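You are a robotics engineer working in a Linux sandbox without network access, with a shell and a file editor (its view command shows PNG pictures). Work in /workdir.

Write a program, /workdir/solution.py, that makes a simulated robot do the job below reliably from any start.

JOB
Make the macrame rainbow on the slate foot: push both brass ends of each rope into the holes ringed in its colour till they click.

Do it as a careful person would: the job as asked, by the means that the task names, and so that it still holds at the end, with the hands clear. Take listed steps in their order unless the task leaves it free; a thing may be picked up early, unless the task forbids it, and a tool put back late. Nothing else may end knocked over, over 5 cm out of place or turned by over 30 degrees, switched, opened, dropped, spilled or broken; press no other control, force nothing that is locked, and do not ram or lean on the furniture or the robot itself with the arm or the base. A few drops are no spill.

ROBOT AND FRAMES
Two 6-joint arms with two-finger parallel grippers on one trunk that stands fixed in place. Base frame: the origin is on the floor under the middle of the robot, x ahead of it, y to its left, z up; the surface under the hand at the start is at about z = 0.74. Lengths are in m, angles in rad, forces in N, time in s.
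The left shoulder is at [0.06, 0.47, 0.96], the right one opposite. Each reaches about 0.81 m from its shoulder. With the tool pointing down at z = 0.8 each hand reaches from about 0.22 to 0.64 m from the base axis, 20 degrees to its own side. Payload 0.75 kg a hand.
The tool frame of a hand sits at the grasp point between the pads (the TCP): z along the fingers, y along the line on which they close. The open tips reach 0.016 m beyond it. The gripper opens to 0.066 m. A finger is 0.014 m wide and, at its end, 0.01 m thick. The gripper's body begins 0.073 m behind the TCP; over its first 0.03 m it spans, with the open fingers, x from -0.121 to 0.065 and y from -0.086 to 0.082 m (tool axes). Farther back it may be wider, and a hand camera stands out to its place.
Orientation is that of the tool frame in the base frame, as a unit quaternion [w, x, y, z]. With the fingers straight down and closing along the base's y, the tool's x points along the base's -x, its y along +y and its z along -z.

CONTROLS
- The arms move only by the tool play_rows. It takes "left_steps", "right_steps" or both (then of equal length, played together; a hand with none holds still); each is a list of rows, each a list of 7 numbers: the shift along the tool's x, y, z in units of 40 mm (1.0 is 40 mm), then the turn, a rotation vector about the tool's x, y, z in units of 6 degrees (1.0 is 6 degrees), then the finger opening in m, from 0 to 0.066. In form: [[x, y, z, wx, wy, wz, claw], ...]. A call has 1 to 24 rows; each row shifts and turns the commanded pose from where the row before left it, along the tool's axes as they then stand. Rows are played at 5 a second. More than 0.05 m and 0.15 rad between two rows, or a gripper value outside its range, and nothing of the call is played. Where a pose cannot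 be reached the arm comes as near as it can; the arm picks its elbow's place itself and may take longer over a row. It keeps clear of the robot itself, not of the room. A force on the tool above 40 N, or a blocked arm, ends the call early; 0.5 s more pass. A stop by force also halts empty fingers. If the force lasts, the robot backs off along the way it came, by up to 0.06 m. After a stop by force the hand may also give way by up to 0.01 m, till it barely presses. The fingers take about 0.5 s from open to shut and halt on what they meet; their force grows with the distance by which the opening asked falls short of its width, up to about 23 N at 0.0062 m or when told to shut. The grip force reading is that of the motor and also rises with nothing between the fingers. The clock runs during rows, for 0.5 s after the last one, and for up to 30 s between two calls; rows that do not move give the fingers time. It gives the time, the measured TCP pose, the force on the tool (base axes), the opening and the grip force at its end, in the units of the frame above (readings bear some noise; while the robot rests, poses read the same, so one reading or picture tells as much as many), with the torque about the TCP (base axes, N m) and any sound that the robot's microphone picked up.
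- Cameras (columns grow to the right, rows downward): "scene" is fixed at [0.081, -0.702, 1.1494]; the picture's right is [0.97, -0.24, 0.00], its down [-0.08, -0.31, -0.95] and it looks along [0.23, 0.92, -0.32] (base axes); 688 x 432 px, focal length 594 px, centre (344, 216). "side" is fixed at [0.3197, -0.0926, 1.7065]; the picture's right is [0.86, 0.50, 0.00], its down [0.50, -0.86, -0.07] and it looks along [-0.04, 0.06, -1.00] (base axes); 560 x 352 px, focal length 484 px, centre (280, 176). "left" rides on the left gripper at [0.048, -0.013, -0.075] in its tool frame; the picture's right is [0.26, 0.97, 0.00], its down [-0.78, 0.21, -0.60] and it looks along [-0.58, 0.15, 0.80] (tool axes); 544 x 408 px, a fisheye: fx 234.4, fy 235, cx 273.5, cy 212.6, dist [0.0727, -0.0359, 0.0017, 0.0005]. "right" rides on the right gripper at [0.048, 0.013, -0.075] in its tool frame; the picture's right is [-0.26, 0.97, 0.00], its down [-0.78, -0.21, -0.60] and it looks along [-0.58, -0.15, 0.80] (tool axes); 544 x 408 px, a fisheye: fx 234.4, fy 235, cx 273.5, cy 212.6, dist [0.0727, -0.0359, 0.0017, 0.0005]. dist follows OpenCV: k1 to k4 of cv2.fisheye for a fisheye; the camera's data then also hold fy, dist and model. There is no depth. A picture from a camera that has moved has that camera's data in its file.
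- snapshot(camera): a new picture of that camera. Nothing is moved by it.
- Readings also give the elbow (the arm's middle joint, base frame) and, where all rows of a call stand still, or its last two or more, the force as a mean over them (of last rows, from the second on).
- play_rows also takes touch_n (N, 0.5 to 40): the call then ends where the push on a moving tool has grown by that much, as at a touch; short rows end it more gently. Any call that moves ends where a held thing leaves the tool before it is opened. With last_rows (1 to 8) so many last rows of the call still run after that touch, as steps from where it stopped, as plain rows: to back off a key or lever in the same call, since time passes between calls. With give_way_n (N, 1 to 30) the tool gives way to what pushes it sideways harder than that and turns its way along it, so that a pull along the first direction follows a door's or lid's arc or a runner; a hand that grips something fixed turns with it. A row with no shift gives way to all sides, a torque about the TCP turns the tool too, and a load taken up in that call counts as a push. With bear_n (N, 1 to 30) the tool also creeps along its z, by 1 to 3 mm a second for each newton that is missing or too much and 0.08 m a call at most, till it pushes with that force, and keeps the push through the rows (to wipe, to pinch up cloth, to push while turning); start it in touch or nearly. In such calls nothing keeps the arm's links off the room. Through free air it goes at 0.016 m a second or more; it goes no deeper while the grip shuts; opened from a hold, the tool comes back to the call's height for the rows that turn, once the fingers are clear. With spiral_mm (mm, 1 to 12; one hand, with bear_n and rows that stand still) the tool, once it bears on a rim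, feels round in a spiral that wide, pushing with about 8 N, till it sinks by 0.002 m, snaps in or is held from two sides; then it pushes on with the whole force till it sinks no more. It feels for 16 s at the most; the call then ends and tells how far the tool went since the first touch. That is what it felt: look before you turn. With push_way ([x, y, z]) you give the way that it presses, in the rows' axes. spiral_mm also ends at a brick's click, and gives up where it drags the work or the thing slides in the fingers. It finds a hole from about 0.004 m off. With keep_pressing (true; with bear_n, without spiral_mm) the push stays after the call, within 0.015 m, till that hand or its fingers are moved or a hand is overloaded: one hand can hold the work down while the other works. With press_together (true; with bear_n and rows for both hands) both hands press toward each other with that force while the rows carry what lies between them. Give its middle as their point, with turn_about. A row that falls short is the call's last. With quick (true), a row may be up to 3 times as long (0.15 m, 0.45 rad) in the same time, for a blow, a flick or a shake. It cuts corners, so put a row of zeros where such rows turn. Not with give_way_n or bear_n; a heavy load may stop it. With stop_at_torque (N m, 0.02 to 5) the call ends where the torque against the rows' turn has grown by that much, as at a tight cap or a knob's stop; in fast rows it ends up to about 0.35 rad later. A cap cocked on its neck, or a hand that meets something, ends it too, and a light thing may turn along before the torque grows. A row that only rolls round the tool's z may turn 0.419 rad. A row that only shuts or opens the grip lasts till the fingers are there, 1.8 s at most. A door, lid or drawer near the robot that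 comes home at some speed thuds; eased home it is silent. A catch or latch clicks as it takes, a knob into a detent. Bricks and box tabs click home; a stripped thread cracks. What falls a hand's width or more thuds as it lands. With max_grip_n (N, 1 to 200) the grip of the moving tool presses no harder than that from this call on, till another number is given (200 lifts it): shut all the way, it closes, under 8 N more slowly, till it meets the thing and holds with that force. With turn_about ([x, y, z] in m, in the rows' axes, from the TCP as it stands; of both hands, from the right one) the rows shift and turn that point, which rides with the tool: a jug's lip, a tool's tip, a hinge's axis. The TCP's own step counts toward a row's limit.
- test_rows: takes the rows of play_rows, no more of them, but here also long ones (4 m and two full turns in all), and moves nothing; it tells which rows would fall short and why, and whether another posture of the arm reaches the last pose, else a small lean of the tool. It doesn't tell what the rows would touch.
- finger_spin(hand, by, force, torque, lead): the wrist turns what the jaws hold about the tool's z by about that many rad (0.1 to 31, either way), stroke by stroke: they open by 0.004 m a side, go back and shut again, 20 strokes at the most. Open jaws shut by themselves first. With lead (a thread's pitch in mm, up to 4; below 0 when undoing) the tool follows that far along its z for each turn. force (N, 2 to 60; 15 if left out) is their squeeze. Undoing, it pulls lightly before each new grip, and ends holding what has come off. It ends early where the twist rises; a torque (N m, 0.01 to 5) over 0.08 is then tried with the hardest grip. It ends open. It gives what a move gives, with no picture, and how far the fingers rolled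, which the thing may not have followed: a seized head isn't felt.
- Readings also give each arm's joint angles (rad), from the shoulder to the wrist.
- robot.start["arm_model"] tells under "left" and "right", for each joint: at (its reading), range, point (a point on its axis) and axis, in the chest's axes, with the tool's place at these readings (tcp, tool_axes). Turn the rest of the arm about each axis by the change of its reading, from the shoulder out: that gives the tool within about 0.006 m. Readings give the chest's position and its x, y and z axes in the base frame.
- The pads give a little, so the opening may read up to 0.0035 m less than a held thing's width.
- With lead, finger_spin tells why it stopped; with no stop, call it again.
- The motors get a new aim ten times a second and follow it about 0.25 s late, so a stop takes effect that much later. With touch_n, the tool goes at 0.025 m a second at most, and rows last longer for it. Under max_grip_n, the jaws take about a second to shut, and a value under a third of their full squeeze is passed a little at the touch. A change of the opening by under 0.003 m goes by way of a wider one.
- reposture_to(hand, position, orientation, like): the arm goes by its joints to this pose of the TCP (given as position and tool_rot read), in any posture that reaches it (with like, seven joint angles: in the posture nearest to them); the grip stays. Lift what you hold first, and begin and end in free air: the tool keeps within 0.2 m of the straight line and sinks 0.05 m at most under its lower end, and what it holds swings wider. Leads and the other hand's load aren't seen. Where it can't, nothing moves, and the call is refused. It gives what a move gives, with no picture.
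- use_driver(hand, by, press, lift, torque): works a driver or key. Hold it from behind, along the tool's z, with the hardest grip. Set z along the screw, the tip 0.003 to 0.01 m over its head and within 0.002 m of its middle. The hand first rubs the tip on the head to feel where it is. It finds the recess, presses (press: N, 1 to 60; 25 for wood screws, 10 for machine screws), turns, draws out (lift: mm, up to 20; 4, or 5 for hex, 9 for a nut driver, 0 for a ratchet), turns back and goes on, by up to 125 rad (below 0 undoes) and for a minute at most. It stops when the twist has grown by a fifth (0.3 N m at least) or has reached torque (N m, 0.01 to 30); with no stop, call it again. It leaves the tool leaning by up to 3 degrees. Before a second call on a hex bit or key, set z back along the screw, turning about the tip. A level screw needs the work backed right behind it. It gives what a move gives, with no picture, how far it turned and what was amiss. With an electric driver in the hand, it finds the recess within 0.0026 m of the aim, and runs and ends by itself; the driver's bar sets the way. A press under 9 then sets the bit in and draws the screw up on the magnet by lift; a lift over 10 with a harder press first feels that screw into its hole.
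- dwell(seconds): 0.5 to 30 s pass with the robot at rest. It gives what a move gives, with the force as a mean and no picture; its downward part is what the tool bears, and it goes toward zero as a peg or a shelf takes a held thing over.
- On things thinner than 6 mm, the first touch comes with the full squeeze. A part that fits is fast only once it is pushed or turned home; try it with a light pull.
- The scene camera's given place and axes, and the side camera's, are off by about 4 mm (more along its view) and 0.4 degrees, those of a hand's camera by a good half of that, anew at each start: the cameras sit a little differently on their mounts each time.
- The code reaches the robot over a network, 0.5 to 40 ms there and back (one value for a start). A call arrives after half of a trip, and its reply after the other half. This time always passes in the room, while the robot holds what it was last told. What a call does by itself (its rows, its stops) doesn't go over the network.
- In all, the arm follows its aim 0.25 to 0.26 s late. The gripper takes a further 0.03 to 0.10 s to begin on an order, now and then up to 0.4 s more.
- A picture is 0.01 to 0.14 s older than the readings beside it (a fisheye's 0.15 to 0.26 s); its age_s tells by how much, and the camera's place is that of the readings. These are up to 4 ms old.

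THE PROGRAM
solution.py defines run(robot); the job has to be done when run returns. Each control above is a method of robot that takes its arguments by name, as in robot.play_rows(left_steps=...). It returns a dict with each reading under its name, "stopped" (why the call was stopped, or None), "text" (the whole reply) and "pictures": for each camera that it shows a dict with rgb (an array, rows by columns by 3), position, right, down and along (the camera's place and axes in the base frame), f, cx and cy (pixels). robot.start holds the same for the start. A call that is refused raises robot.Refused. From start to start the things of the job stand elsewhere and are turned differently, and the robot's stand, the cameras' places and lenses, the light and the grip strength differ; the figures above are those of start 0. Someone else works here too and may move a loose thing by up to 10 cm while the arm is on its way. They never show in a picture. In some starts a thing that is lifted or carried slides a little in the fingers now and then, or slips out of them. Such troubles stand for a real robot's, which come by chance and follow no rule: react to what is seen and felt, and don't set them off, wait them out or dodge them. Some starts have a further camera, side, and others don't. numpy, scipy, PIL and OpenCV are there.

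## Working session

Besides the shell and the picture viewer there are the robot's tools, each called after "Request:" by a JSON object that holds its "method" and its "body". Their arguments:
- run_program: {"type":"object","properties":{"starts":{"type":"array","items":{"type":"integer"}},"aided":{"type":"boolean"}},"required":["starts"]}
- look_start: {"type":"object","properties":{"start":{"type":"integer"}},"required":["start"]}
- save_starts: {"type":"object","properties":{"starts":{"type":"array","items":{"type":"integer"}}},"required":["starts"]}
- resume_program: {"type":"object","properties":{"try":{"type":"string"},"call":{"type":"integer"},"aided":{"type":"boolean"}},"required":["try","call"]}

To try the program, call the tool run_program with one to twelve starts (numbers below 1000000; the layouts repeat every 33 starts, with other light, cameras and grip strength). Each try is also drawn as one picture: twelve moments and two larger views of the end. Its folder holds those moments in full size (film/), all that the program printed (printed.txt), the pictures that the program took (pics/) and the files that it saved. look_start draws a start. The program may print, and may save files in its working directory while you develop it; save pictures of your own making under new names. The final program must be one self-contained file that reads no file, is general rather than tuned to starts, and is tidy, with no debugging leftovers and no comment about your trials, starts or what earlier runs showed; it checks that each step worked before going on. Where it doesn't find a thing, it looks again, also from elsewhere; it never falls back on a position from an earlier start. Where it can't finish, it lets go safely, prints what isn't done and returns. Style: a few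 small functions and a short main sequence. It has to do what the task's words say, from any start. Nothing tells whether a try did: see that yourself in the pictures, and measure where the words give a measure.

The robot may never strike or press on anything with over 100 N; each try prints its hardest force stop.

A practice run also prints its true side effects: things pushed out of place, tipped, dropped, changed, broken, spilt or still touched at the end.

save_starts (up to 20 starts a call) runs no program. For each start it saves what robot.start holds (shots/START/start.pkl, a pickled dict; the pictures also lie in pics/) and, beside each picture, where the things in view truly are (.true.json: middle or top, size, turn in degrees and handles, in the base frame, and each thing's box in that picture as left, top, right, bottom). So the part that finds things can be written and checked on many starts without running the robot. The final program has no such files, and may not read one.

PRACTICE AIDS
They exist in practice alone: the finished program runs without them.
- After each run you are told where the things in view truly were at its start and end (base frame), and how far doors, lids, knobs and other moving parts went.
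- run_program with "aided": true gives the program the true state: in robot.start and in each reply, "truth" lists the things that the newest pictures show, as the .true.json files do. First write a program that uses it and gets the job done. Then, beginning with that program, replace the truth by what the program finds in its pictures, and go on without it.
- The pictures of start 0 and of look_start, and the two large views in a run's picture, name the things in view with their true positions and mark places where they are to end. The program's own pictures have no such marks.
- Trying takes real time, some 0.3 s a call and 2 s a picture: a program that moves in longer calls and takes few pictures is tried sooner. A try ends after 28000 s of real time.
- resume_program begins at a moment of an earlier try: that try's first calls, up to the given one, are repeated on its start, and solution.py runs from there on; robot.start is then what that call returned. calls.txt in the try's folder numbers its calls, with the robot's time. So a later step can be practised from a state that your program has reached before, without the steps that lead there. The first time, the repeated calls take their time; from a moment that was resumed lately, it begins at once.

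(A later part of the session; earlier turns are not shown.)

```bash
cd /workdir; cat src/p3.py
```

```text
# ---------------------------------------------------------------- keeping clear

def box_points(low, high):
    return grid(*(np.linspace(a, b, int((b - a) / 0.016) + 2) for a, b in zip(low, high)))


# The gripper's rail, camera, bracket and wrist motor, in the tool frame.
HAND_BODY = np.vstack([box_points(*box) for box in (
    ((-0.038, -0.08, -0.108), (0.028, 0.08, -0.073)), ((0.042, 0.002, -0.1), (0.065, 0.024, -0.08)),
    ((-0.121, -0.025, -0.135), (-0.06, 0.025, -0.09)), ((-0.04, -0.04, -0.23), (0.04, 0.04, -0.13)))])
CARD_SIZE = (0.049, 0.1, 0.126)  # half width, half length, height
SIGHT_LINE = unit(np.array([-0.12, -0.12, 1]))


def box_distance(points, half):
    beyond = abs(points) - half
    return np.linalg.norm(np.maximum(beyond, 0), axis=1) + np.minimum(beyond.max(1), 0)


def hand_points(opening):
    return np.vstack([finger_points(opening, -1), finger_points(opening, 1), HAND_BODY])


def find_card(views):
    """The pose of the folded card: its roof looks white, and the table shows all round it."""
    up, along, side = grid([0.06, 0.3, 0.55, 0.8], np.linspace(-0.094, 0.094, 5), [-1, 1]).T
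    roof = np.c_[side * (1 - up) * (CARD_SIZE[0] - 0.003), along, up * CARD_SIZE[2]]
    skirt = np.vstack([grid([-0.06, 0.06], [-0.09, -0.03, 0.03, 0.09], [0]), grid([-0.04, 0.04], [-0.11, 0.11], [0])])
    places = grid(np.arange(0.25, 0.68, 0.006), np.arange(-0.45, 0.45, 0.006), [TABLE])
    places = places[sum(view.shows("white", places + 0.02 * Z) - view.shows("wood", places + 0.02 * Z)
                        for view in views) > 0.5]
    best = (0.6, None)
    for yaw in np.radians(np.arange(-45, 46, 5)) if len(places) else ():
        axes = turn(Z * yaw)
        white, seen = (sum(view.shows(material, places[:, None] + roof @ axes.T) for view in views).sum(1)
                       for material in ("white", "anything"))
        table = np.max([view.shows("wood", places[:, None] + skirt @ axes.T) for view in views], 0).mean(1)
        match = white / (seen + 10) + 0.5 * table
        if match.max() > best[0]:
            best = (match.max(), pose(places[match.argmax()], axes))
    return best[1]


def find_ropes(views):
    """The places over the table that most views show as rope or brass, by colour; brass counts as yellow."""
    def solid_ones(cells):
        votes = np.zeros((len(cells), 4), np.float32)
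        for view in views:
            pixels = view.pixels(cells)
            votes += np.column_stack([sample(view.like[material], pixels) for material in (*HOLE_OFFSET, "anything")])
            keep = votes[:, 3] - votes[:, :3].sum(1) < 1.5
            cells, votes = cells[keep], votes[keep]
        return np.c_[cells, votes[:, :3].argmax(1)][votes[:, :3].sum(1) > np.maximum(0.72 * votes[:, 3], 1.5)]

    heights = TABLE + np.arange(0.006, 0.17, 0.005)
    solid = in_parts(solid_ones, grid(np.arange(0.14, 0.66, 0.004), np.arange(-0.5, 0.22, 0.004), heights), 30000)
    return {colour: flattened(solid[solid[:, 3] == k, :3]) for k, colour in enumerate(HOLE_OFFSET)}


def flattened(cells):
    """Views from above make a lying rope look tall; drop the places just over it."""
    height = cells[:, 2] - TABLE
    lying = cKDTree(np.vstack([cells[height < 0.008, :2], np.zeros(2)]))
    return cells[(height < 0.013) | (height > 0.06) | (lying.query(cells[:, :2])[0] > 0.013)]


def lies_across(views, colour, other, cells):
    """Whether another rope shows in the gaps of the rope that lies in these places."""
    xs, ys = (np.arange(low - 0.06, high + 0.06, 0.002) for low, high in zip(cells.min(0)[:2], cells.max(0)[:2]))
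    plane = grid(xs, ys, [TABLE + 0.009]).reshape(len(xs), len(ys), 3)
    disc, areas = cv2.getStructuringElement(cv2.MORPH_ELLIPSE, (15, 15)), []
    for view in views:
        bridged = cv2.erode(cv2.morphologyEx(view.shows(colour, plane), cv2.MORPH_CLOSE, disc), np.ones((2, 2)))
        areas.append(np.sum((bridged > 0.5) & (view.shows(other, plane) > 0.5)))
    return np.median(areas) > 12


def curl(plug, cells):
    """The angle by which a lying rope turns to the left from this plug on, along the likeliest of many paths."""
    rope, turns = cKDTree(np.vstack([cells, [plug.centre] * 5])[:, :2]), np.linspace(-0.9, 0.9, 13)
    start = np.arctan2(-plug.axis[1], -plug.axis[0])
    places, ways, costs = plug.centre[None, :2], np.array([start]), np.zeros(1)
    for _ in np.arange(0.02, ROPE_LENGTH[plug.colour], 0.01):
        ways = (ways[:, None] + turns).ravel()
        places = np.repeat(places, len(turns), 0) + 0.01 * np.c_[np.cos(ways), np.sin(ways)]
        costs = (costs[:, None] + turns ** 2).ravel() + np.minimum(rope.query(places, 5)[0].mean(1) / 0.005, 2.5) ** 2
        order = np.argsort(costs)
        distinct = np.unique(np.c_[places / 0.004, ways / 0.25][order].round(), axis=0, return_index=True)[1]
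        keep = order[np.sort(distinct)[:300]]
        places, ways, costs = places[keep], ways[keep], costs[keep]
    return ways[0] - start


class Room:
    """What the hand has to keep clear of: table, platform, foot, card and the plugs already seated.

    `unsure` is the hole, if any, where a plug may have been left short of its click;
    `tried` holds the tool poses of the grasps tried since the last plug went home.
    """

    def __init__(self, calibration):
        self.calibration, self.card, self.unsure, self.tried = calibration, None, None, []
        self.seated = {colour: set() for colour in HOLE_OFFSET}

    def hole(self, colour, side):
        return to_world(self.calibration.foot(), side * HOLE_OFFSET[colour] * Y)

    def gaps(self, points):
        """Distances of points from the table, and from everything else."""
        on_foot = to_local(self.calibration.foot(), points)
        gaps = [box_distance(on_foot + FOOT_HALF[2] * Z, FOOT_HALF), box_distance(points - PLATFORM, PLATFORM_HALF)]
        if self.card is not None:
            x, y, z = abs(to_local(self.card, points)).T
            roof = (x * CARD_SIZE[2] + (z - CARD_SIZE[2]) * CARD_SIZE[0]) / np.hypot(CARD_SIZE[0], CARD_SIZE[2])
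            gaps.append(np.max([roof, y - CARD_SIZE[1], z - CARD_SIZE[2]], 0) - 0.008)
        for colour, sides in self.seated.items():
            for side in sides:
                x, y, z = (on_foot - side * HOLE_OFFSET[colour] * Y).T
                gaps.append(np.hypot(np.hypot(x, y), np.maximum(z - 0.035, 0)) - FERRULE_RADIUS)
        return points[:, 2] - TABLE, np.min(gaps, 0)

    def on_open_table(self, cells, height):
        return cells[(cells[:, 2] < TABLE + height) & (self.gaps(cells)[1] > 0.005)]

    def lying_part(self, cells):
        """The largest connected part of a rope's places that lies on the open table, if there is one."""
        cells = self.on_open_table(cells, 0.024)
        if len(cells) < 20:
            return cells[:0]
        tree = cKDTree(cells)
        labels = connected_components(tree.sparse_distance_matrix(tree, 0.009, output_type="coo_matrix"))[1]
        return cells[labels == np.bincount(labels).argmax()]

    def clearance(self, tools, opening):
        points = hand_points(opening)
        return min(np.min(self.gaps(to_world(tool, points))) for tool in tools)

    def from_arches(self, points, ends=1):
        """How far points stay out of the space that the arches take up, once so many ends are seated."""
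        if sum(map(len, self.seated.values())) + bool(self.unsure) < ends:
            return 1
        return box_distance(to_local(self.calibration.foot(), points), np.array([0.02, 0.1, 0.14])).min()

    def leeway(self, tool, opening, give=0):
        points = to_world(tool, hand_points(opening))
        return min(np.min(self.gaps(points)), self.from_arches(points) + give)

    def repetition(self, tool):
        """How much a grasp resembles those already tried, about 1 for each that is the same."""
        return sum(np.exp(-np.sum((twist_between(tool, tried) / np.repeat([0.015, 0.5], 3)) ** 2))
                   for tried in self.tried)


# ---------------------------------------------------------------- the arm

class Trouble(Exception):
    """A step did not work; the hand lets go and the plug is tried afresh."""


def quaternion(tool):
    return np.roll(Rotation.from_matrix(tool[:3, :3]).as_quat(), 1).tolist()


def shifted(tool, shift):
    return pose(tool[:3, 3] + shift, tool[:3, :3])


def rows_between(start, end, opening, step=0.02):
    """Rows for play_rows that lead straight from one commanded pose to another."""
    shift, rotation = np.split(twist_between(start, end), 2)
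    count = int(max(np.linalg.norm(shift) / step, np.linalg.norm(rotation) / 0.1)) + 1
    return [[*(shift @ turn(rotation * k / count) / count / 0.04), *(np.degrees(rotation) / count / 6), opening]
            for k in range(count)]


def strides(start, end, longest):
    return np.linspace(start, end, int(np.abs(end - start).max() / longest) + 2)[1:]


def joint_stops(start, end, longest=1.2):
    """Strides between two postures. None ends with the wrist straight, where the posture would be ambiguous."""
    stops = strides(start, end, longest)
    stops[:, 4] = np.copysign(np.maximum(abs(stops[:, 4]), 0.12), stops[:, 4])
    return stops


def park_left_hand(robot):
    w, *xyz = robot.start["left_tool_rot"]
    start = pose(robot.start["left_position"], Rotation.from_quat([*xyz, w]).as_matrix())
    rows = rows_between(start, pose((0.3, 0.45, 1.1), start[:3, :3]), WIDE_OPEN, 0.035)
    robot.play_rows(left_steps=np.array(rows).tolist())


class Arm:
    """The right arm. Poses are true ones; commands and readings pass through the calibration.

    Each joint trails its command by its sag, and by its friction in the way it last moved.
    """
    FRICTION = np.array([4, 11, 7.5, 3, 3, 4.5]) / 1000
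    NEAR_ENOUGH = np.array([0.7, 0.8, 1, 2, 2, 4]) / 1000

    def __init__(self, robot):
        self.robot, self.opening, self.clicked = robot, WIDE_OPEN, False
        self.read(robot.start)
        picture = robot.start["pictures"]["right"]
        axes = Rotation.from_matrix(np.column_stack([picture[way] for way in ("right", "down", "along")]))
        self.calibration = Calibration(np.linalg.solve(forward(self.q), pose(picture["position"], axes.as_matrix())))
        self.room, self.gains = Room(self.calibration), colour_gains(picture, self.calibration.mount)
        self.command, self.sag, self.strain, self.friction = self.q, np.zeros(6), np.zeros(6), self.FRICTION

    def read(self, reply):
        """Take in a reply. The position is read more finely than the joints, so it refines them."""
        q = np.delete(reply["right_joint angles"], 2)
        jacobian = slopes(lambda at: forward(at)[:3, 3], q)
        self.q = q + np.linalg.pinv(jacobian) @ (reply["right_position"] - forward(q)[:3, 3])
        self.width = reply["right_opening"]
        self.clicked |= "snap" in str(reply.get("heard"))
        return reply

    @property
    def tool(self):
        return self.calibration.hand(self.q)

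    @property
    def wrist(self):
        return 1 if self.q[4] > 0 else -1

    def joints(self, tool):
        q = self.calibration.joints_for(tool, self.wrist)
        if q is None:
            raise Trouble("out of reach")
        return q

    def look(self):
        picture = self.robot.snapshot(camera="right")["pictures"]["right"]
        picture = {**picture, "rgb": cv2.transform(np.ascontiguousarray(picture["rgb"]), np.diag(self.gains))}
        self.calibration.moved_to(self.q)
        view = View(picture, self.tool, self.calibration.seat(), max(self.width, 0))
        if self.width > WIDE_OPEN - 0.001 and not self.calibration.seat_known():
            self.calibration.sight_fingers(view)
        self.calibration.track_foot(view)
        return view

    def aim(self, q):
        self.strain = np.clip(self.strain + (q - self.command) / self.friction, -1, 1)
        self.command = q

    def play(self, stops=(), still=2, step=0.02, **options):
        """Lead the command straight through these joint angles, then rest."""
        rows = []
        for q in stops:
            rows += rows_between(forward(self.command), forward(q), self.opening, step)
            self.aim(q)
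        rows += [[0, 0, 0, 0, 0, 0, self.opening]] * still
        for first in range(0, len(rows), 24):
            reply = self.robot.play_rows(right_steps=np.array(rows[first:first + 24], float).tolist(), **options)
            if self.read(reply)["stopped"] or "out of reach" in reply["text"]:
                self.relax()
                raise Trouble("the arm fell short: " + (reply["stopped"] or "out of reach"))

    def set_joints(self, q):
        tool = forward(q)
        reply = self.robot.reposture_to(hand="right", position=tool[:3, 3].tolist(), orientation=quaternion(tool),
                                        like=np.insert(q, 2, 0).tolist())
        self.aim(q)
        return self.read(reply)

    def relax(self):
        """Put the command where the arm is, which takes all load off the hand."""
        self.set_joints(self.q + self.sag)
        self.strain = np.zeros(6)

    def follow(self, path):
        """Pass through these joint angles in free air; by rows where a move by the joints is refused."""
        for goal in path:
            goal = goal + self.sag + np.sign(goal - self.q) * self.friction
            for q in joint_stops(self.command, goal):
                try:
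                    stopped = self.set_joints(q)["stopped"]
                except self.robot.Refused:
                    stopped = self.play(strides(self.command, q, 0.07), step=0.04)
                if stopped or np.abs(self.q - q).max() > 0.3:
                    self.relax()
                    raise Trouble("the arm fell short: " + (stopped or "it took another posture"))
        self.play(still=1)
        self.sag = self.command - self.q - self.strain * self.friction

    def grip(self, opening):
        self.opening = opening
        self.play(still=3)

    def glide(self, tool, step=0.02):
        """Move straight to a pose. Joints that turn back are first led across their friction."""
        miss = self.joints(tool) - self.q
        moving = abs(miss) > self.NEAR_ENOUGH
        taut = self.command + moving * (np.sign(miss) - self.strain) * self.friction
        self.play([taut, taut + moving * miss], step=step)

    def settle(self, tool, tolerance=0.0006):
        """Close in on a pose in free air, learning the friction from the joints that turn back."""
        for attempt in range(7):
            before = self.strain
            self.glide(tool, 0.008)
            if attempt:
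                short = (self.joints(tool) - self.q) * (self.strain - before) / 2
                self.friction = np.clip(self.friction + 0.3 * short, 0.5 * self.FRICTION, 1.7 * self.FRICTION)
            if np.linalg.norm(self.tool[:3, 3] - tool[:3, 3]) < tolerance:
                return

    def route(self, tool, wrist, least_height=0):
        """The postures on the way to a pose: direct if the way is clear, else up, over and down; or None."""
        goal = self.calibration.joints_for(tool, wrist) if wrist else None
        if goal is None:
            return None
        for room, give in ((0.027, 0), (0.012, 0), (0.012, 0.02)):
            for inward, height in grid([0, 0.06, 0.12], np.maximum([0, 0.95, 1.0, 1.06], least_height)):
                up, over = self.raised(self.q, height, inward), self.raised(goal, height, max(inward - 0.06, 0))
                stops = [self.q, up, over, goal]
                if all(q is not None for q in stops) and self.path_is_clear(stops, room, give):
                    return [q for q, after in zip(stops[1:], stops[2:])
                            if min(np.abs(q - after).max(), np.abs(q - self.q).max()) > 0.02] + [goal]
        return None

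    def swing(self, tool, wrist, least_height=0):
        route = self.route(tool, wrist, least_height)
        if route is None:
            raise Trouble("no clear way for the hand")
        self.follow(route)

    def raised(self, q, height, inward=0):
        """This posture lifted to a height, drawn towards the shoulder and tilted as far as reach needs; or None."""
        tool = self.calibration.hand(q)
        lift, way = max(height - tool[2, 3], 0) * Z, unit((SHOULDER - tool[:3, 3]) * (1, 1, 0))
        for distance in np.arange(inward, 0.2, 0.02):
            goal = shifted(tool, lift + distance * way)
            lifted = self.calibration.joints_for(goal, np.sign(q[4]))
            if lifted is None or np.abs(lifted - q).max() > 1.5:
                lifted = self.calibration.bring(q, np.zeros(3), goal[:3, 3])
            if lifted is not None:
                return lifted
        return None

    def rise(self, height):
        q = self.raised(self.q, height)
        if q is None:
            raise Trouble("out of reach")
        self.follow([q])

    def path_is_clear(self, stops, room, give):
        for first, second in zip(stops, stops[1:]):
            way = [first, *joint_stops(first, second)]
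            way = np.vstack([first, *(strides(*pair, 0.06) for pair in zip(way, way[1:]))])
            gaps = np.array([self.room.leeway(self.calibration.hand(q), self.width, give) for q in way])
            if gaps.min() < min(gaps[0], gaps[-1], room) - 0.002:
                return False
        return True

    def choose_wrist(self, tools, wrists=(1, -1)):
        """The wrist's bend that reaches all these poses well, preferably the present one; or None."""
        options = []
        for wrist in wrists:
            path = [self.calibration.joints_for(tool, wrist) for tool in tools]
            reached = all(q is not None and abs(q[4]) > 0.25 and within_limits(q) for q in path)
            if reached and np.ptp(path, axis=0).max() < 1.2:
                options.append((np.abs(path[0] - self.q).max() + 1.5 * (wrist != self.wrist) - 0.5 * wrist, wrist))
        return min(options)[1] if options else None

    def view_of(self, target, heading, tilt, distance):
        """Look at a place, leaning towards the shoulder as far as reach needs; None if the hand cannot get there."""
        for lean, back in grid(np.arange(0, 0.8, 0.1), [0, 0.05]):
            axes = turn(lean * unit(np.cross(target - SHOULDER, Z))) @ leaning(np.radians(heading), np.radians(tilt))
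            tool = pose(target - axes @ (self.calibration.mount[:3, 3] + (distance + back) * SIGHT_LINE), axes)
            wrist = self.choose_wrist([tool])
            if self.room.leeway(tool, self.opening) > 0.03 and (route := self.route(tool, wrist)):
                self.follow(route)
                return self.look()
        return None

    def views_of(self, target, sights):
        views = [self.view_of(np.asarray(target), *sight) for sight in sights]
        return [view for view in views if view]
```

```bash
cd /workdir; cat src/p4.py
```

```text
# ---------------------------------------------------------------- planning

HELD_OPENING, RELEASE_OPENING, APPROACH = 0.015, 0.019, 0.06
MOST_FAILURES = 12
# Ways to set the jaws: opening and offset, then the cost of a rope under either finger and of the way itself.
# A finger that hugs the ferrule slides down into the groove beside it and wedges a neighbour aside.
JAWS = {(0.029, 0): ((300, 300), 0), (0.02, 0): ((120, 120), 0.25),
        (0.021, 0.0035): ((50, 300), 0.2), (0.021, -0.0035): ((300, 50), 0.2)}
Grasp = collections.namedtuple("Grasp", "cost plug tool opening wrist")


def ideal_hold(angle):
    """A plug in the tool frame, gripped behind the ferrule's middle, its pin at an angle to the fingers."""
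    axis = np.array([np.sin(angle), 0, np.cos(angle)])
    return Plug(np.array([0.002, 0, 0.01]) + 0.0025 * axis, axis)


def holding(plug, sideways, held):
    """The tool pose that puts the held plug in another's place, the fingers closing along `sideways`."""
    return plug.frame(sideways) @ np.linalg.inv(held.frame(Y))


def drawn_back(tool, distance=APPROACH):
    return tool @ pose(-distance * Z)


def over_hole(hole, heading, held, height):
    return holding(Plug(hole + (height + PIN_TIP) * Z, -Z), turn(Z * heading) @ Y, held)


def headings(arm, hole, held):
    """The directions from which the hand can put the held plug in a hole, the best first."""
    options = []
    for off_square in np.radians(np.arange(-40, 41, 4)):
        heading = arm.calibration.x[-1] + off_square
        tools = [over_hole(hole, heading, held, height) for height in (-0.014, 0.02)]
        if arm.choose_wrist(tools):
            gap = arm.room.clearance(tools, HELD_OPENING)
            stretch = np.linalg.norm(to_world(tools[0], -HAND * Z) - SHOULDER)
            if gap > 0.0005:
                options.append((abs(off_square) + 200 * max(0.004 - gap, 0) + 30 * max(stretch - 0.575, 0), heading))
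    return [heading for _, heading in sorted(options)]


def grasps(arm, plug, ropes, angles):
    """Ways to grip a plug, the best first: deep, with room for the hand, and with no rope under the fingers."""
    cells = np.vstack([*ropes.values(), np.zeros(3)])
    others = cKDTree(cells[plug.distance(cells, 0.03) > 0.0115])
    across = plug.frame(unit(np.cross(plug.axis, (0.1, 0.2, 1))))[:3, :3]
    options = []
    for (opening, aside), (fear, toll) in JAWS.items():
        fingers, fear = np.array([finger_points(opening, side) for side in (-1, 1)]), np.array(fear)
        for angle, roll in np.radians(grid(angles, np.arange(0, 360, 5))):
            tool = holding(plug, across @ (np.cos(roll), np.sin(roll), 0), ideal_hold(angle)) @ pose(aside * Y)
            shallow = max(TABLE + 0.0005 - to_world(tool, fingers)[..., 2].min(), 0) / max(-tool[2, 2], 0.15)
            way_in = [drawn_back(tool, shallow + back) for back in (0, 0.015, 0.035, APPROACH)]
            if tool[2, 2] > -0.15 or shallow > 0.0045 or not (wrist := arm.choose_wrist(way_in)):
                continue
            tips, body = (np.concatenate([to_world(t, points) for t in way_in], -2) for points in (fingers, HAND_BODY))
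            gap = min(arm.room.gaps(np.vstack(tips))[1].min(), np.min(arm.room.gaps(body)) - 0.006)
            if gap > 0.001:
                on_tips, on_body = (np.maximum(0.005 - others.query(points, distance_upper_bound=0.01)[0], 0)
                                    for points in (tips, body))
                cost = (300 * shallow + 150 * max(0.008 - gap, 0) + fear @ (on_tips.max(1) + on_tips.sum(1) / 50)
                        + 60 * on_body.max() + 80 * max(-arm.room.from_arches(body, 2), 0)
                        + np.radians(max(angles)) - angle + toll + 1.5 * arm.room.repetition(way_in[0]))
                options.append(Grasp(cost, plug, way_in[0], opening, wrist))
    return sorted(options, key=lambda grasp: grasp.cost)


def leash_path(arm, start, end, held, rise):
    """Joint angles between two postures that lead the held plug on a level line and turn it little, or None."""
    path = [start, *joint_stops(start, end, 0.3)]
    places = np.linspace(*(to_world(arm.calibration.hand(q), held.centre) for q in (start, end)), len(path))
    places[:, 2] = places[:, 2].max() + rise
    path = [arm.calibration.bring(q, held.centre, place) for q, place in zip(path, places)]
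    if any(q is None for q in path):
        return None
    tools = [arm.calibration.hand(q) for q in path]
    turns = [np.linalg.norm(twist_between(*pair)[3:]) for pair in [(tools[0], tools[-1]), *zip(tools, tools[1:])]]
    return path if sum(turns[1:]) < turns[0] + 0.7 and arm.room.clearance(tools, HELD_OPENING) > 0.002 else None


def plan_leash(arm, start, held):
    """For a plug whose rope is already fast: the way to its hole and the heading there, or None."""
    hole = arm.room.hole(held.colour, -min(arm.room.seated[held.colour]))
    for heading in headings(arm, hole, held)[:5]:
        tools = [over_hole(hole, heading, held, height) for height in (0.012, -0.014)]
        ends = [arm.calibration.joints_for(tools[0], wrist) for wrist in (1, -1) if arm.choose_wrist(tools, [wrist])]
        for end in sorted(ends, key=lambda q: np.abs(q - start).max()):
            for rise in (0.008, 0.025, 0.05):
                if (path := leash_path(arm, start, end, held, rise)) is not None:
                    return path, heading
    return None


def plan_grasp(arm, plugs, ropes):
    """The best grasp of any of these plugs, or None; a second end must also get to its hole."""
    options = [grasp for plug in plugs for grasp in grasps(arm, plug, ropes, (46, 54, 62))[:20]]
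    for grasp in sorted(options, key=lambda grasp: grasp.cost - 3 * grasp.plug.score):
        if not arm.room.seated[grasp.plug.colour]:
            return grasp
        held = grasp.plug.seen_from(grasp.tool)
        held.centre[1] = 0
        for wrist in (grasp.wrist, -grasp.wrist):
            if (arm.choose_wrist([drawn_back(grasp.tool), grasp.tool], [wrist])
                    and plan_leash(arm, arm.calibration.joints_for(grasp.tool, wrist), held)):
                return grasp._replace(wrist=wrist)
    return None


def first_that_drags(arm, options, shift, lift=0):
    """The first of these grasps from which the hand can rise and make this shift, and the poses it then passes."""
    for grasp in options:
        way = [shifted(grasp.tool, step) for step in ((shift[2] + lift) * Z, shift + lift * Z, shift)]
        passed = [grasp.tool, *np.linspace(way[0], way[1], 8), way[2]]
        wrist = arm.choose_wrist([drawn_back(grasp.tool), *passed, drawn_back(way[2])])
        if wrist and arm.room.clearance(passed[1:], grasp.opening) > 0.004:
            return grasp._replace(wrist=wrist), way if lift else way[:2]
    return None


def plan_rehang(arm, plugs, ropes):
    """Where to grip a rope that is fast at one end, and how to shift its other end to the front of the foot."""
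    for plug in plugs:
        pieces = [Plug(plug.centre - back * plug.axis, plug.axis) for back in (0, 0.03, 0.045)]
        options = [grasp for piece in pieces for grasp in grasps(arm, piece, ropes, (30, 50, 70, 90, 110))[:8]]
        shift = to_world(arm.calibration.foot(), -(0.03 + HOLE_OFFSET[plug.colour] / 2) * X) - plug.centre
        shift[2] = max(FOOT_TOP - plug.tip()[2], 0) + 0.008
        if drag := first_that_drags(arm, sorted(options, key=lambda grasp: grasp.cost), shift):
            return drag
    return None


def rope_pieces(cells):
    """Short pieces of a rope on the table, each facing both ways, in the form of plugs."""
    pieces = []
    for near in sorted(cKDTree(cells).query_ball_point(cells, 0.015), key=len, reverse=True):
        centre = np.r_[cells[near, :2].mean(0), TABLE + FERRULE_RADIUS]
        if len(near) > 20 and all(np.linalg.norm(centre - piece.centre) > 0.025 for piece in pieces):
            axis = np.r_[np.linalg.svd(cells[near, :2] - centre[:2])[2][0], 0]
            pieces += [Plug(centre, axis), Plug(centre, -axis)]
    return pieces


def plan_drag(arm, colour, plugs, ropes, lift=0):
    """Where to grip a lying rope and how to shift it into the open, lifted so far on the way; or None.

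    The shift goes partly sideways and the grip leads it, which draws the two ends apart.
    """
    lying = arm.room.lying_part(ropes[colour])
    whole = np.vstack([lying[::10], *((plug.centre, plug.tip()) for plug in plugs)])
    if len(whole) < 2:
        return None
    sideways = np.r_[np.linalg.svd(whole[:, :2] - whole[:, :2].mean(0), full_matrices=False)[2][1], 0]
    cells = np.vstack(list(ropes.values()))
    others = cKDTree(np.vstack([cells[cKDTree(whole).query(cells)[0] > 0.018], np.zeros(3)]))

    def crowding(shift):
        way = [whole + share * shift for share in (0, 0.25, 0.5, 0.75, 1)]
        gaps = [arm.room.gaps(points)[1].min() for points in way]
        apart = np.array([others.query(points)[0] for points in way])
        outside = np.maximum((0.3, -0.42) - way[-1].min(0)[:2], 0) + np.maximum(way[-1].max(0)[:2] - (0.44, 0.08), 0)
        return (0.15 * np.linalg.norm(shift) + outside.sum() + max(0.04 - abs(shift @ sideways), 0)
                + max(0.05 - gaps[-1], 0) + 5 * max(min(gaps[0], 0.02) - min(gaps), 0)
                + 3 * max(0.04 - apart[-1].min(), 0) + np.mean(apart[1:] < 0.015))

    shifts = grid(np.arange(-0.2, 0.21, 0.02), np.arange(-0.32, 0.3, 0.02), [0])
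    pieces = rope_pieces(lying[lying[:, 2] < TABLE + 0.013]) + [Plug(plug.centre, -plug.axis) for plug in plugs]
    options = [grasp for piece in pieces for grasp in grasps(arm, piece, ropes, (55, 90))[:2]]
    for shift in sorted(shifts[np.linalg.norm(shifts, axis=1) > 0.045], key=crowding)[:10]:
        lead = 4 * unit(shift) + 10 * sideways * np.sign(shift @ sideways)
        options.sort(key=lambda grasp: grasp.cost - grasp.plug.centre @ lead)
        if drag := first_that_drags(arm, options, shift + 0.008 * Z, lift):
            return drag
    return None


# ---------------------------------------------------------------- the steps

# Ways to look at a rope: the hand's heading and tilt in degrees, and the camera's distance.
LYING_SIGHTS = ((60, 20, 0.24), (0, -18, 0.24), (70, -25, 0.24))
STANDING_SIGHTS = ((40, 40, 0.24), (0, 0, 0.3), (-15, 40, 0.24), (10, 60, 0.22))


def survey_foot(arm):
    """Find the foot and the card beside it."""
    views = []
    for x, y, heading, tilt in ((0.48, -0.08, 0, 12), (0.48, -0.2, 10, 25), (0.5, 0.05, 30, 30), (0.4, -0.1, 0, 0)):
        views += arm.views_of((x, y, TABLE), [(heading, tilt, 0.33)])
        if arm.calibration.foot_known():
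            beside = to_world(arm.calibration.foot(), 0.16 * Y - 0.03 * X)
            arm.room.card = find_card(views + arm.views_of(beside, [(20, 20, 0.3), (90, 20, 0.3)]))
            return
    raise Trouble("the foot was not found")


def survey_rope(arm, colour, attempt):
    """Views that show where a rope's loose ends are, roughly, and that place; it varies with the attempt."""
    if arm.room.seated[colour]:
        front, along = ((1, 0.3), (0.4, -1), (0.4, 1.2))[attempt % 3]
        side = min(arm.room.seated[colour])
        return [], to_world(arm.calibration.foot(), HOLE_OFFSET[colour] * (along * side * Y - front * X))
    x = (0.28, 0.33, 0.25)[attempt % 3]
    views = [view for y in (-0.05, -0.2, -0.35) for view in arm.views_of((x, y, TABLE), [(0, 0, 0.38)])]
    lying = arm.room.lying_part(find_ropes(views)[colour])
    return views, lying.mean(0) if len(lying) else to_world(arm.calibration.foot(), -0.03 * X)


def loose_ends(room, views, colour):
    plugs = [plug for plug in find_plugs(views, colour, 0.3 if room.seated[colour] else 0.5)
             if np.all(room.gaps(np.array([plug.centre, plug.tip()]))[1] > (0.003, -0.004))]
    return [plug for plug in plugs if plug.score > plugs[0].score - 0.15][:2 - len(room.seated[colour])]


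def find_ends(arm, colour, attempt):
    """A rope's loose ends and the views that show them; doubtful ones are looked at from closer by."""
    views, target = survey_rope(arm, colour, attempt)
    sights = np.array(STANDING_SIGHTS if arm.room.seated[colour] else LYING_SIGHTS) + ((0, 25, -20)[attempt % 3], 0, 0)
    views += arm.views_of(target, sights)
    plugs = loose_ends(arm.room, views, colour)
    if plugs and plugs[0].score < 0.75:
        views += arm.views_of(np.mean([plug.centre for plug in plugs], 0), sights[-2:] + (20, 0, -0.05))
        plugs = loose_ends(arm.room, views, colour)
    return plugs, views


def close_on(arm, tool, opening, plug=None):
    """Move in along the fingers, which may just meet the table, and shut them. A plug is sighted on the way."""
    arm.opening, arm.clicked = opening, False
    arm.settle(drawn_back(tool, 0.022), 0.0015)
    if plug:
        tool = shifted(tool, sidestep(arm.look(), plug, tool[:3, 1]))
        arm.settle(drawn_back(tool, 0.022), 0.001)
    arm.glide(tool, 0.006)
    arm.relax()
    if np.linalg.norm(arm.tool[:3, 3] - tool[:3, 3]) > 0.007:
        raise Trouble("something is in the fingers' way")
    arm.grip(0)
    if not (0.0125 < arm.width < 0.0165 if plug else 0.006 < arm.width):
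        raise Trouble("the fingers closed on nothing, or on the wrong thing")


def drag_clear(arm, grasp, way):
    """Grip a rope, lead it through these poses of the hand and let go."""
    arm.room.tried.append(grasp.tool)
    arm.swing(drawn_back(grasp.tool), grasp.wrist)
    close_on(arm, grasp.tool, grasp.opening)
    for tool in way:
        arm.glide(tool, 0.01)
    let_go(arm)


def pick_up(arm, grasp, views, fussy):
    """Look at the plug once more from close by and grip it. Returns it in the tool frame."""
    arm.room.tried.append(grasp.tool)
    arm.swing(drawn_back(grasp.tool), grasp.wrist)
    close = arm.look()
    plug = refine_plug(views + [close], grasp.plug, 0.002)
    if score_plug([close], plug) < 0.45 or np.linalg.norm(plug.centre - grasp.plug.centre) > 0.008:
        if fussy:
            raise Trouble("the plug is hidden, or not where it was seen")
        plug = grasp.plug
    tool = holding(plug, grasp.tool[:3, 1], grasp.plug.seen_from(grasp.tool))
    tool[2, 3] += max(TABLE + 0.0005 - to_world(tool, hand_points(grasp.opening))[:, 2].min(), 0)
    close_on(arm, tool, grasp.opening, plug)
    held = check_hold(arm, plug.seen_from(arm.tool))
    if fussy and held.centre[2] > FINGER_TIP + 0.001:
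        raise Trouble("the grip is too shallow")
    return held


def check_hold(arm, held):
    """Look, and measure the plug between the fingers anew."""
    view = arm.look()
    if arm.width < 0.0125:
        raise Trouble("the plug slipped out of the fingers")
    seen = measure_held(view, arm.calibration.seat(), held)
    if seen.score < 0.4:
        slid = measure_held(view, arm.calibration.seat(), held, (-0.02, -0.015, -0.01, 0.009))
        seen = slid if slid.score > 0.5 else seen
    return seen


def plan_landing(arm, hole, heading, held, side):
    """How to let a hanging rope down in front of its hole: the joint angles from above down to there."""
    offset, axes, options = HOLE_OFFSET[held.colour], arm.calibration.foot()[:3, :3], []
    for share, aside, wrist in grid([1, 0.8, 0.6, 0.4], np.arange(0, 0.1, 0.02), [1, -1]):
        front = hole - axes @ (share * (0.05 + offset), side * aside, 0)
        down = [over_hole(front, heading, held, height) for height in np.linspace(0.04 + 2 * offset, 0.02, 5)]
        way_in = strides(down[-1], over_hole(hole, heading, held, 0.008), 0.02)
        path = [arm.calibration.joints_for(tool, wrist) for tool in down]
        if all(q is not None for q in path) and arm.choose_wrist([down[-1], way_in[-1]], [wrist]):
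            tight = max(0.008 - arm.room.clearance([*down, *way_in[:-1]], HELD_OPENING), 0)
            travel = np.abs(np.diff([arm.q, *path], axis=0)).max(1) @ (0.3, 1, 1, 1, 1)
            options.append((30 * tight + 0.15 * (1 - share) + aside + 0.01 * travel, path))
    return min(options, key=lambda option: option[0])[1] if options else None


def carry_first(arm, held, side):
    """Bring a plug upright to its hole, low from the front, so that the other end trails in front of the foot."""
    for heading in headings(arm, arm.room.hole(held.colour, side), held):
        if path := plan_landing(arm, arm.room.hole(held.colour, side), heading, held, side):
            break
    else:
        raise Trouble("the hole is out of reach")
    arm.swing(arm.calibration.hand(path[0]), np.sign(path[0][4]), least_height=arm.tool[2, 3])
    arm.follow(path[1:])
    held = check_hold(arm, held)
    hole = arm.room.hole(held.colour, side)
    front = (to_world(arm.tool, held.tip()) - hole) * (1, 1, 0)
    for share in (0.7, 0):
        arm.glide(over_hole(hole + share * front, heading, held, 0.008), 0.012)
    return heading


def carry_second(arm, held):
    plan = plan_leash(arm, arm.q, held)
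    if plan is None:
        raise Trouble("no way to the hole")
    arm.follow(plan[0])
    return plan[1]


def pin_depth(arm, held):
    return FOOT_TOP - to_world(arm.tool, held.tip())[2]


def enter_hole(arm, held, side, heading, probe):
    """Hover over the hole, a little beyond or short of it by `probe`, and lower the pin gently."""
    for look in range(5):
        goal = over_hole(arm.room.hole(held.colour, side) + probe * turn(Z * heading) @ X, heading, held, 0.003)
        miss = to_world(arm.tool, held.tip()) - to_world(goal, held.tip())
        if look == 4 or np.linalg.norm(miss * (1, 1, 0.4)) < 0.0012:
            break
        arm.settle(goal)
        held = steadied(held, check_hold(arm, held))
    for depth in (0.003, 0.006, 0.009, 0.009):
        arm.glide(shifted(goal, -depth * Z), 0.003)
    return held


def steadied(held, seen):
    """The mean of two measurements of the held plug, unless it has slid between them."""
    if abs((seen.tip() - held.tip()) @ X) > 0.002:
        return seen
    return Plug((held.centre + seen.centre) / 2, held.axis + seen.axis, held.colour, seen.score)


def press(arm, held):
    """Press the pin down till it clicks, rocking it if it sticks."""
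    for rock in (0, 5, -10, 10, -5):
        rows = [[0, 0, 0, 0, rock / 6 / 8 * (k < 8), 0, 0] for k in range(24)]
        reply = arm.robot.play_rows(right_steps=rows, bear_n=20, give_way_n=1, push_way=(-arm.tool[2, :3]).tolist(),
                                    turn_about=held.tip().tolist())
        if arm.read(reply)["stopped"] or arm.clicked:
            break
    arm.calibration.doubt_foot(0.002)


def resists_pull(arm):
    arm.relax()
    pulled = shifted(arm.tool, 0.007 * Z)
    arm.glide(pulled, 0.004)
    short = pulled[2, 3] - arm.tool[2, 3]
    arm.relax()
    return short > 0.0035


def latch(arm, held, side, regripped=False):
    """Press a plug that stands in its hole till it clicks, try it with a light pull and let go."""
    press(arm, held)
    holds = (arm.clicked or regripped) and resists_pull(arm)
    if holds:
        arm.room.seated[held.colour].add(side)
        arm.room.unsure, arm.room.tried = None, []
    arm.relax()
    let_go(arm)
    if not holds:
        raise Trouble("the pin did not go home")


def push_home(arm, held, side, heading):
    """Put the pin in its hole and press it home; where it misses, try a little to either side."""
    for probe in (-0.001, -0.0035, 0.0015, -0.001, -0.006, 0.004):
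        home = over_hole(arm.room.hole(held.colour, side), heading, held, -0.014)
        if arm.room.clearance([home], HELD_OPENING) < -0.001:
            raise Trouble("the plug has slid too far between the fingers")
        arm.room.unsure = (held.colour, side)
        held = enter_hole(arm, held, side, heading, probe)
        if pin_depth(arm, held) > 0.003:
            return latch(arm, held, side)
        arm.relax()
        for _ in range(2):
            arm.glide(shifted(arm.tool, (pin_depth(arm, held) + 0.007) * Z), 0.004)
        held = check_hold(arm, held)
    raise Trouble("the pin did not find its hole")


def press_again(arm, colour, side):
    """Take a fresh hold of a plug that stands in its hole short of the click, and press it home."""
    plug, held = Plug(arm.room.hole(colour, side) + (FERRULE_HALF + 0.003) * Z, -Z, colour), ideal_hold(np.radians(54))
    for heading in headings(arm, arm.room.hole(colour, side), held):
        tool = holding(plug, turn(Z * heading) @ Y, held)
        if wrist := arm.choose_wrist([drawn_back(tool), tool]):
            arm.swing(drawn_back(tool), wrist)
            arm.look()
            tool[:2, 3] += (arm.room.hole(colour, side) - plug.centre)[:2]
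            close_on(arm, tool, 0.023)
            held.colour = colour
            return latch(arm, held, side, regripped=True)
    raise Trouble("the hole is out of reach")


def let_go(arm):
    """Open a little, back away, and open wide."""
    arm.grip(min(max(RELEASE_OPENING, arm.width + 0.004, arm.opening), WIDE_OPEN))
    arm.glide(drawn_back(arm.tool, 0.035), 0.008)
    arm.glide(shifted(drawn_back(arm.tool, 0.05), 0.02 * Z))
    arm.grip(WIDE_OPEN)


def set_down(arm):
    """Lower what the hand holds to the table, clear of the foot."""
    points = np.vstack([hand_points(RELEASE_OPENING), ideal_hold(np.radians(54)).tip()])
    for back in np.arange(0, 0.15, 0.02):
        above_table = shifted(arm.tool, -back * arm.calibration.foot()[:3, 0])
        drop = arm.room.gaps(to_world(above_table, points))[0].min() - 0.008
        if drop < 0.01 or all(arm.room.gaps(to_world(above_table, points) - share * drop * Z)[1].min() > 0.008
                              for share in (0, 0.5, 1)):
            break
    if drop >= 0.01:
        for tool in (shifted(arm.tool, 0.015 * Z), shifted(above_table, 0.015 * Z), shifted(above_table, -drop * Z)):
            arm.glide(tool, 0.01)


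def recover(arm):
    """After a step went wrong: take the load off the hand, put down what it holds and let go."""
    for step in (Arm.relax, set_down, let_go, let_go):
        if arm.opening < WIDE_OPEN and (step is not set_down or arm.opening < 0.006 < arm.width and not arm.clicked):
            with contextlib.suppress(Trouble, arm.robot.Refused):
                step(arm)


def rope_in_the_way(room, colour, plugs, views, ropes):
    """Another loose rope that lies across this one or, once this one is fast, against its loose end; or None."""
    lying = room.lying_part(ropes[colour])
    for other in (c for c, sides in room.seated.items() if c != colour and not sides):
        if not room.seated[colour] and len(lying) and lies_across(views, colour, other, lying):
            return other
        if room.seated[colour] and plugs and room.tried:
            distances = plugs[0].distance(room.on_open_table(ropes[other], 0.05))
            if np.sum((distances > 0.012) & (distances < 0.03)) > 25:
                return other
    return None


def choose_grasp(arm, colour, attempt):
    """A grasp of a loose end, with the views and the ropes; if that is hard to get at, a rope is shifted first."""
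    fast = bool(arm.room.seated[colour])
    for good_enough in (3, np.inf) if fast else (1.2, 2, np.inf):
        plugs, views = find_ends(arm, colour, attempt)
        ropes = find_ropes(views)
        grasp, drag = plan_grasp(arm, plugs, ropes), None
        if good_enough < np.inf and (other := rope_in_the_way(arm.room, colour, plugs, views, ropes)):
            its_plugs, its_views = find_ends(arm, other, attempt)
            drag = plan_drag(arm, other, its_plugs, find_ropes(its_views), lift=0 if fast else 0.08)
        if not drag and (grasp.cost if grasp else 99) > good_enough:
            drag = plan_rehang(arm, plugs, ropes) if fast else plan_drag(arm, colour, plugs, ropes)
        if not drag:
            break
        drag_clear(arm, *drag)
    if grasp is None:
        raise Trouble("no loose end can be gripped")
    return grasp, views, ropes


def plug_one_end(arm, colour, attempt):
    grasp, views, ropes = choose_grasp(arm, colour, attempt)
    held = pick_up(arm, grasp, views, fussy=attempt % 3 < 2)
    if arm.room.seated[colour]:
        side, heading = -min(arm.room.seated[colour]), carry_second(arm, held)
    else:
        arm.glide(shifted(arm.tool, 0.04 * Z), 0.01)
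        held = check_hold(arm, held)
        side = -1 if curl(grasp.plug, ropes[colour]) > 0 else 1  # the rope must arch towards its other hole
        arm.rise(1.0)
        heading = carry_first(arm, held, side)
    push_home(arm, check_hold(arm, held), side, heading)


def ropes_rising(arm):
    """Look at the foot. Returns the holes, as colour and side, from which their own rope rises."""
    views = arm.views_of(arm.calibration.foot()[:3, 3], [(20, 45, 0.26), (-10, 45, 0.26)])
    if not views:
        raise Trouble("the foot cannot be looked at")
    stub = grid([0], [-0.003, 0, 0.003], [0.031, 0.035, 0.039])
    return {(colour, side) for colour in HOLE_OFFSET for side in (-1, 1)
            if max(view.shows(colour, arm.room.hole(colour, side) + stub).mean() for view in views) > 0.3}


def inspect(arm):
    """Press home an end that was left standing in its hole, and strike off one that has left a finished arch."""
    rising = ropes_rising(arm)
    if arm.room.unsure in rising:
        press_again(arm, *arm.room.unsure)
    arm.room.unsure = None
    for colour, sides in arm.room.seated.items():
        if len(sides) == 2 and (missing := {side for side in sides if (colour, side) not in rising}):
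            sides -= missing
            raise Trouble(f"an end of the {colour} rope has come out")


def next_job(room, failures):
    """The outermost rope that still has an end to plug in, with the number of its ends seated; or None."""
    jobs = [(colour, len(sides)) for colour, sides in room.seated.items() if len(sides) < 2]
    return next((job for job in jobs if failures[job] < MOST_FAILURES), None)


def run(robot):
    park_left_hand(robot)
    arm = Arm(robot)
    arm.look()
    home, failures = arm.tool, collections.Counter()
    while job := next_job(arm.room, failures):
        try:
            if arm.room.card is None:
                survey_foot(arm)
            if arm.room.unsure:
                inspect(arm)
            if job == next_job(arm.room, failures):
                plug_one_end(arm, job[0], failures[job])
            if len(arm.room.seated[job[0]]) == 2:
                inspect(arm)
        except (Trouble, robot.Refused) as trouble:
            print(f"{job[0]} rope: {trouble}")
            failures[job] += 1
            recover(arm)
    with contextlib.suppress(Trouble, robot.Refused):
        arm.swing(home, 1)
    for colour, sides in arm.room.seated.items():
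        if len(sides) < 2:
            print(f"Not done: {2 - len(sides)} end(s) of the {colour} rope are not plugged in.")
```

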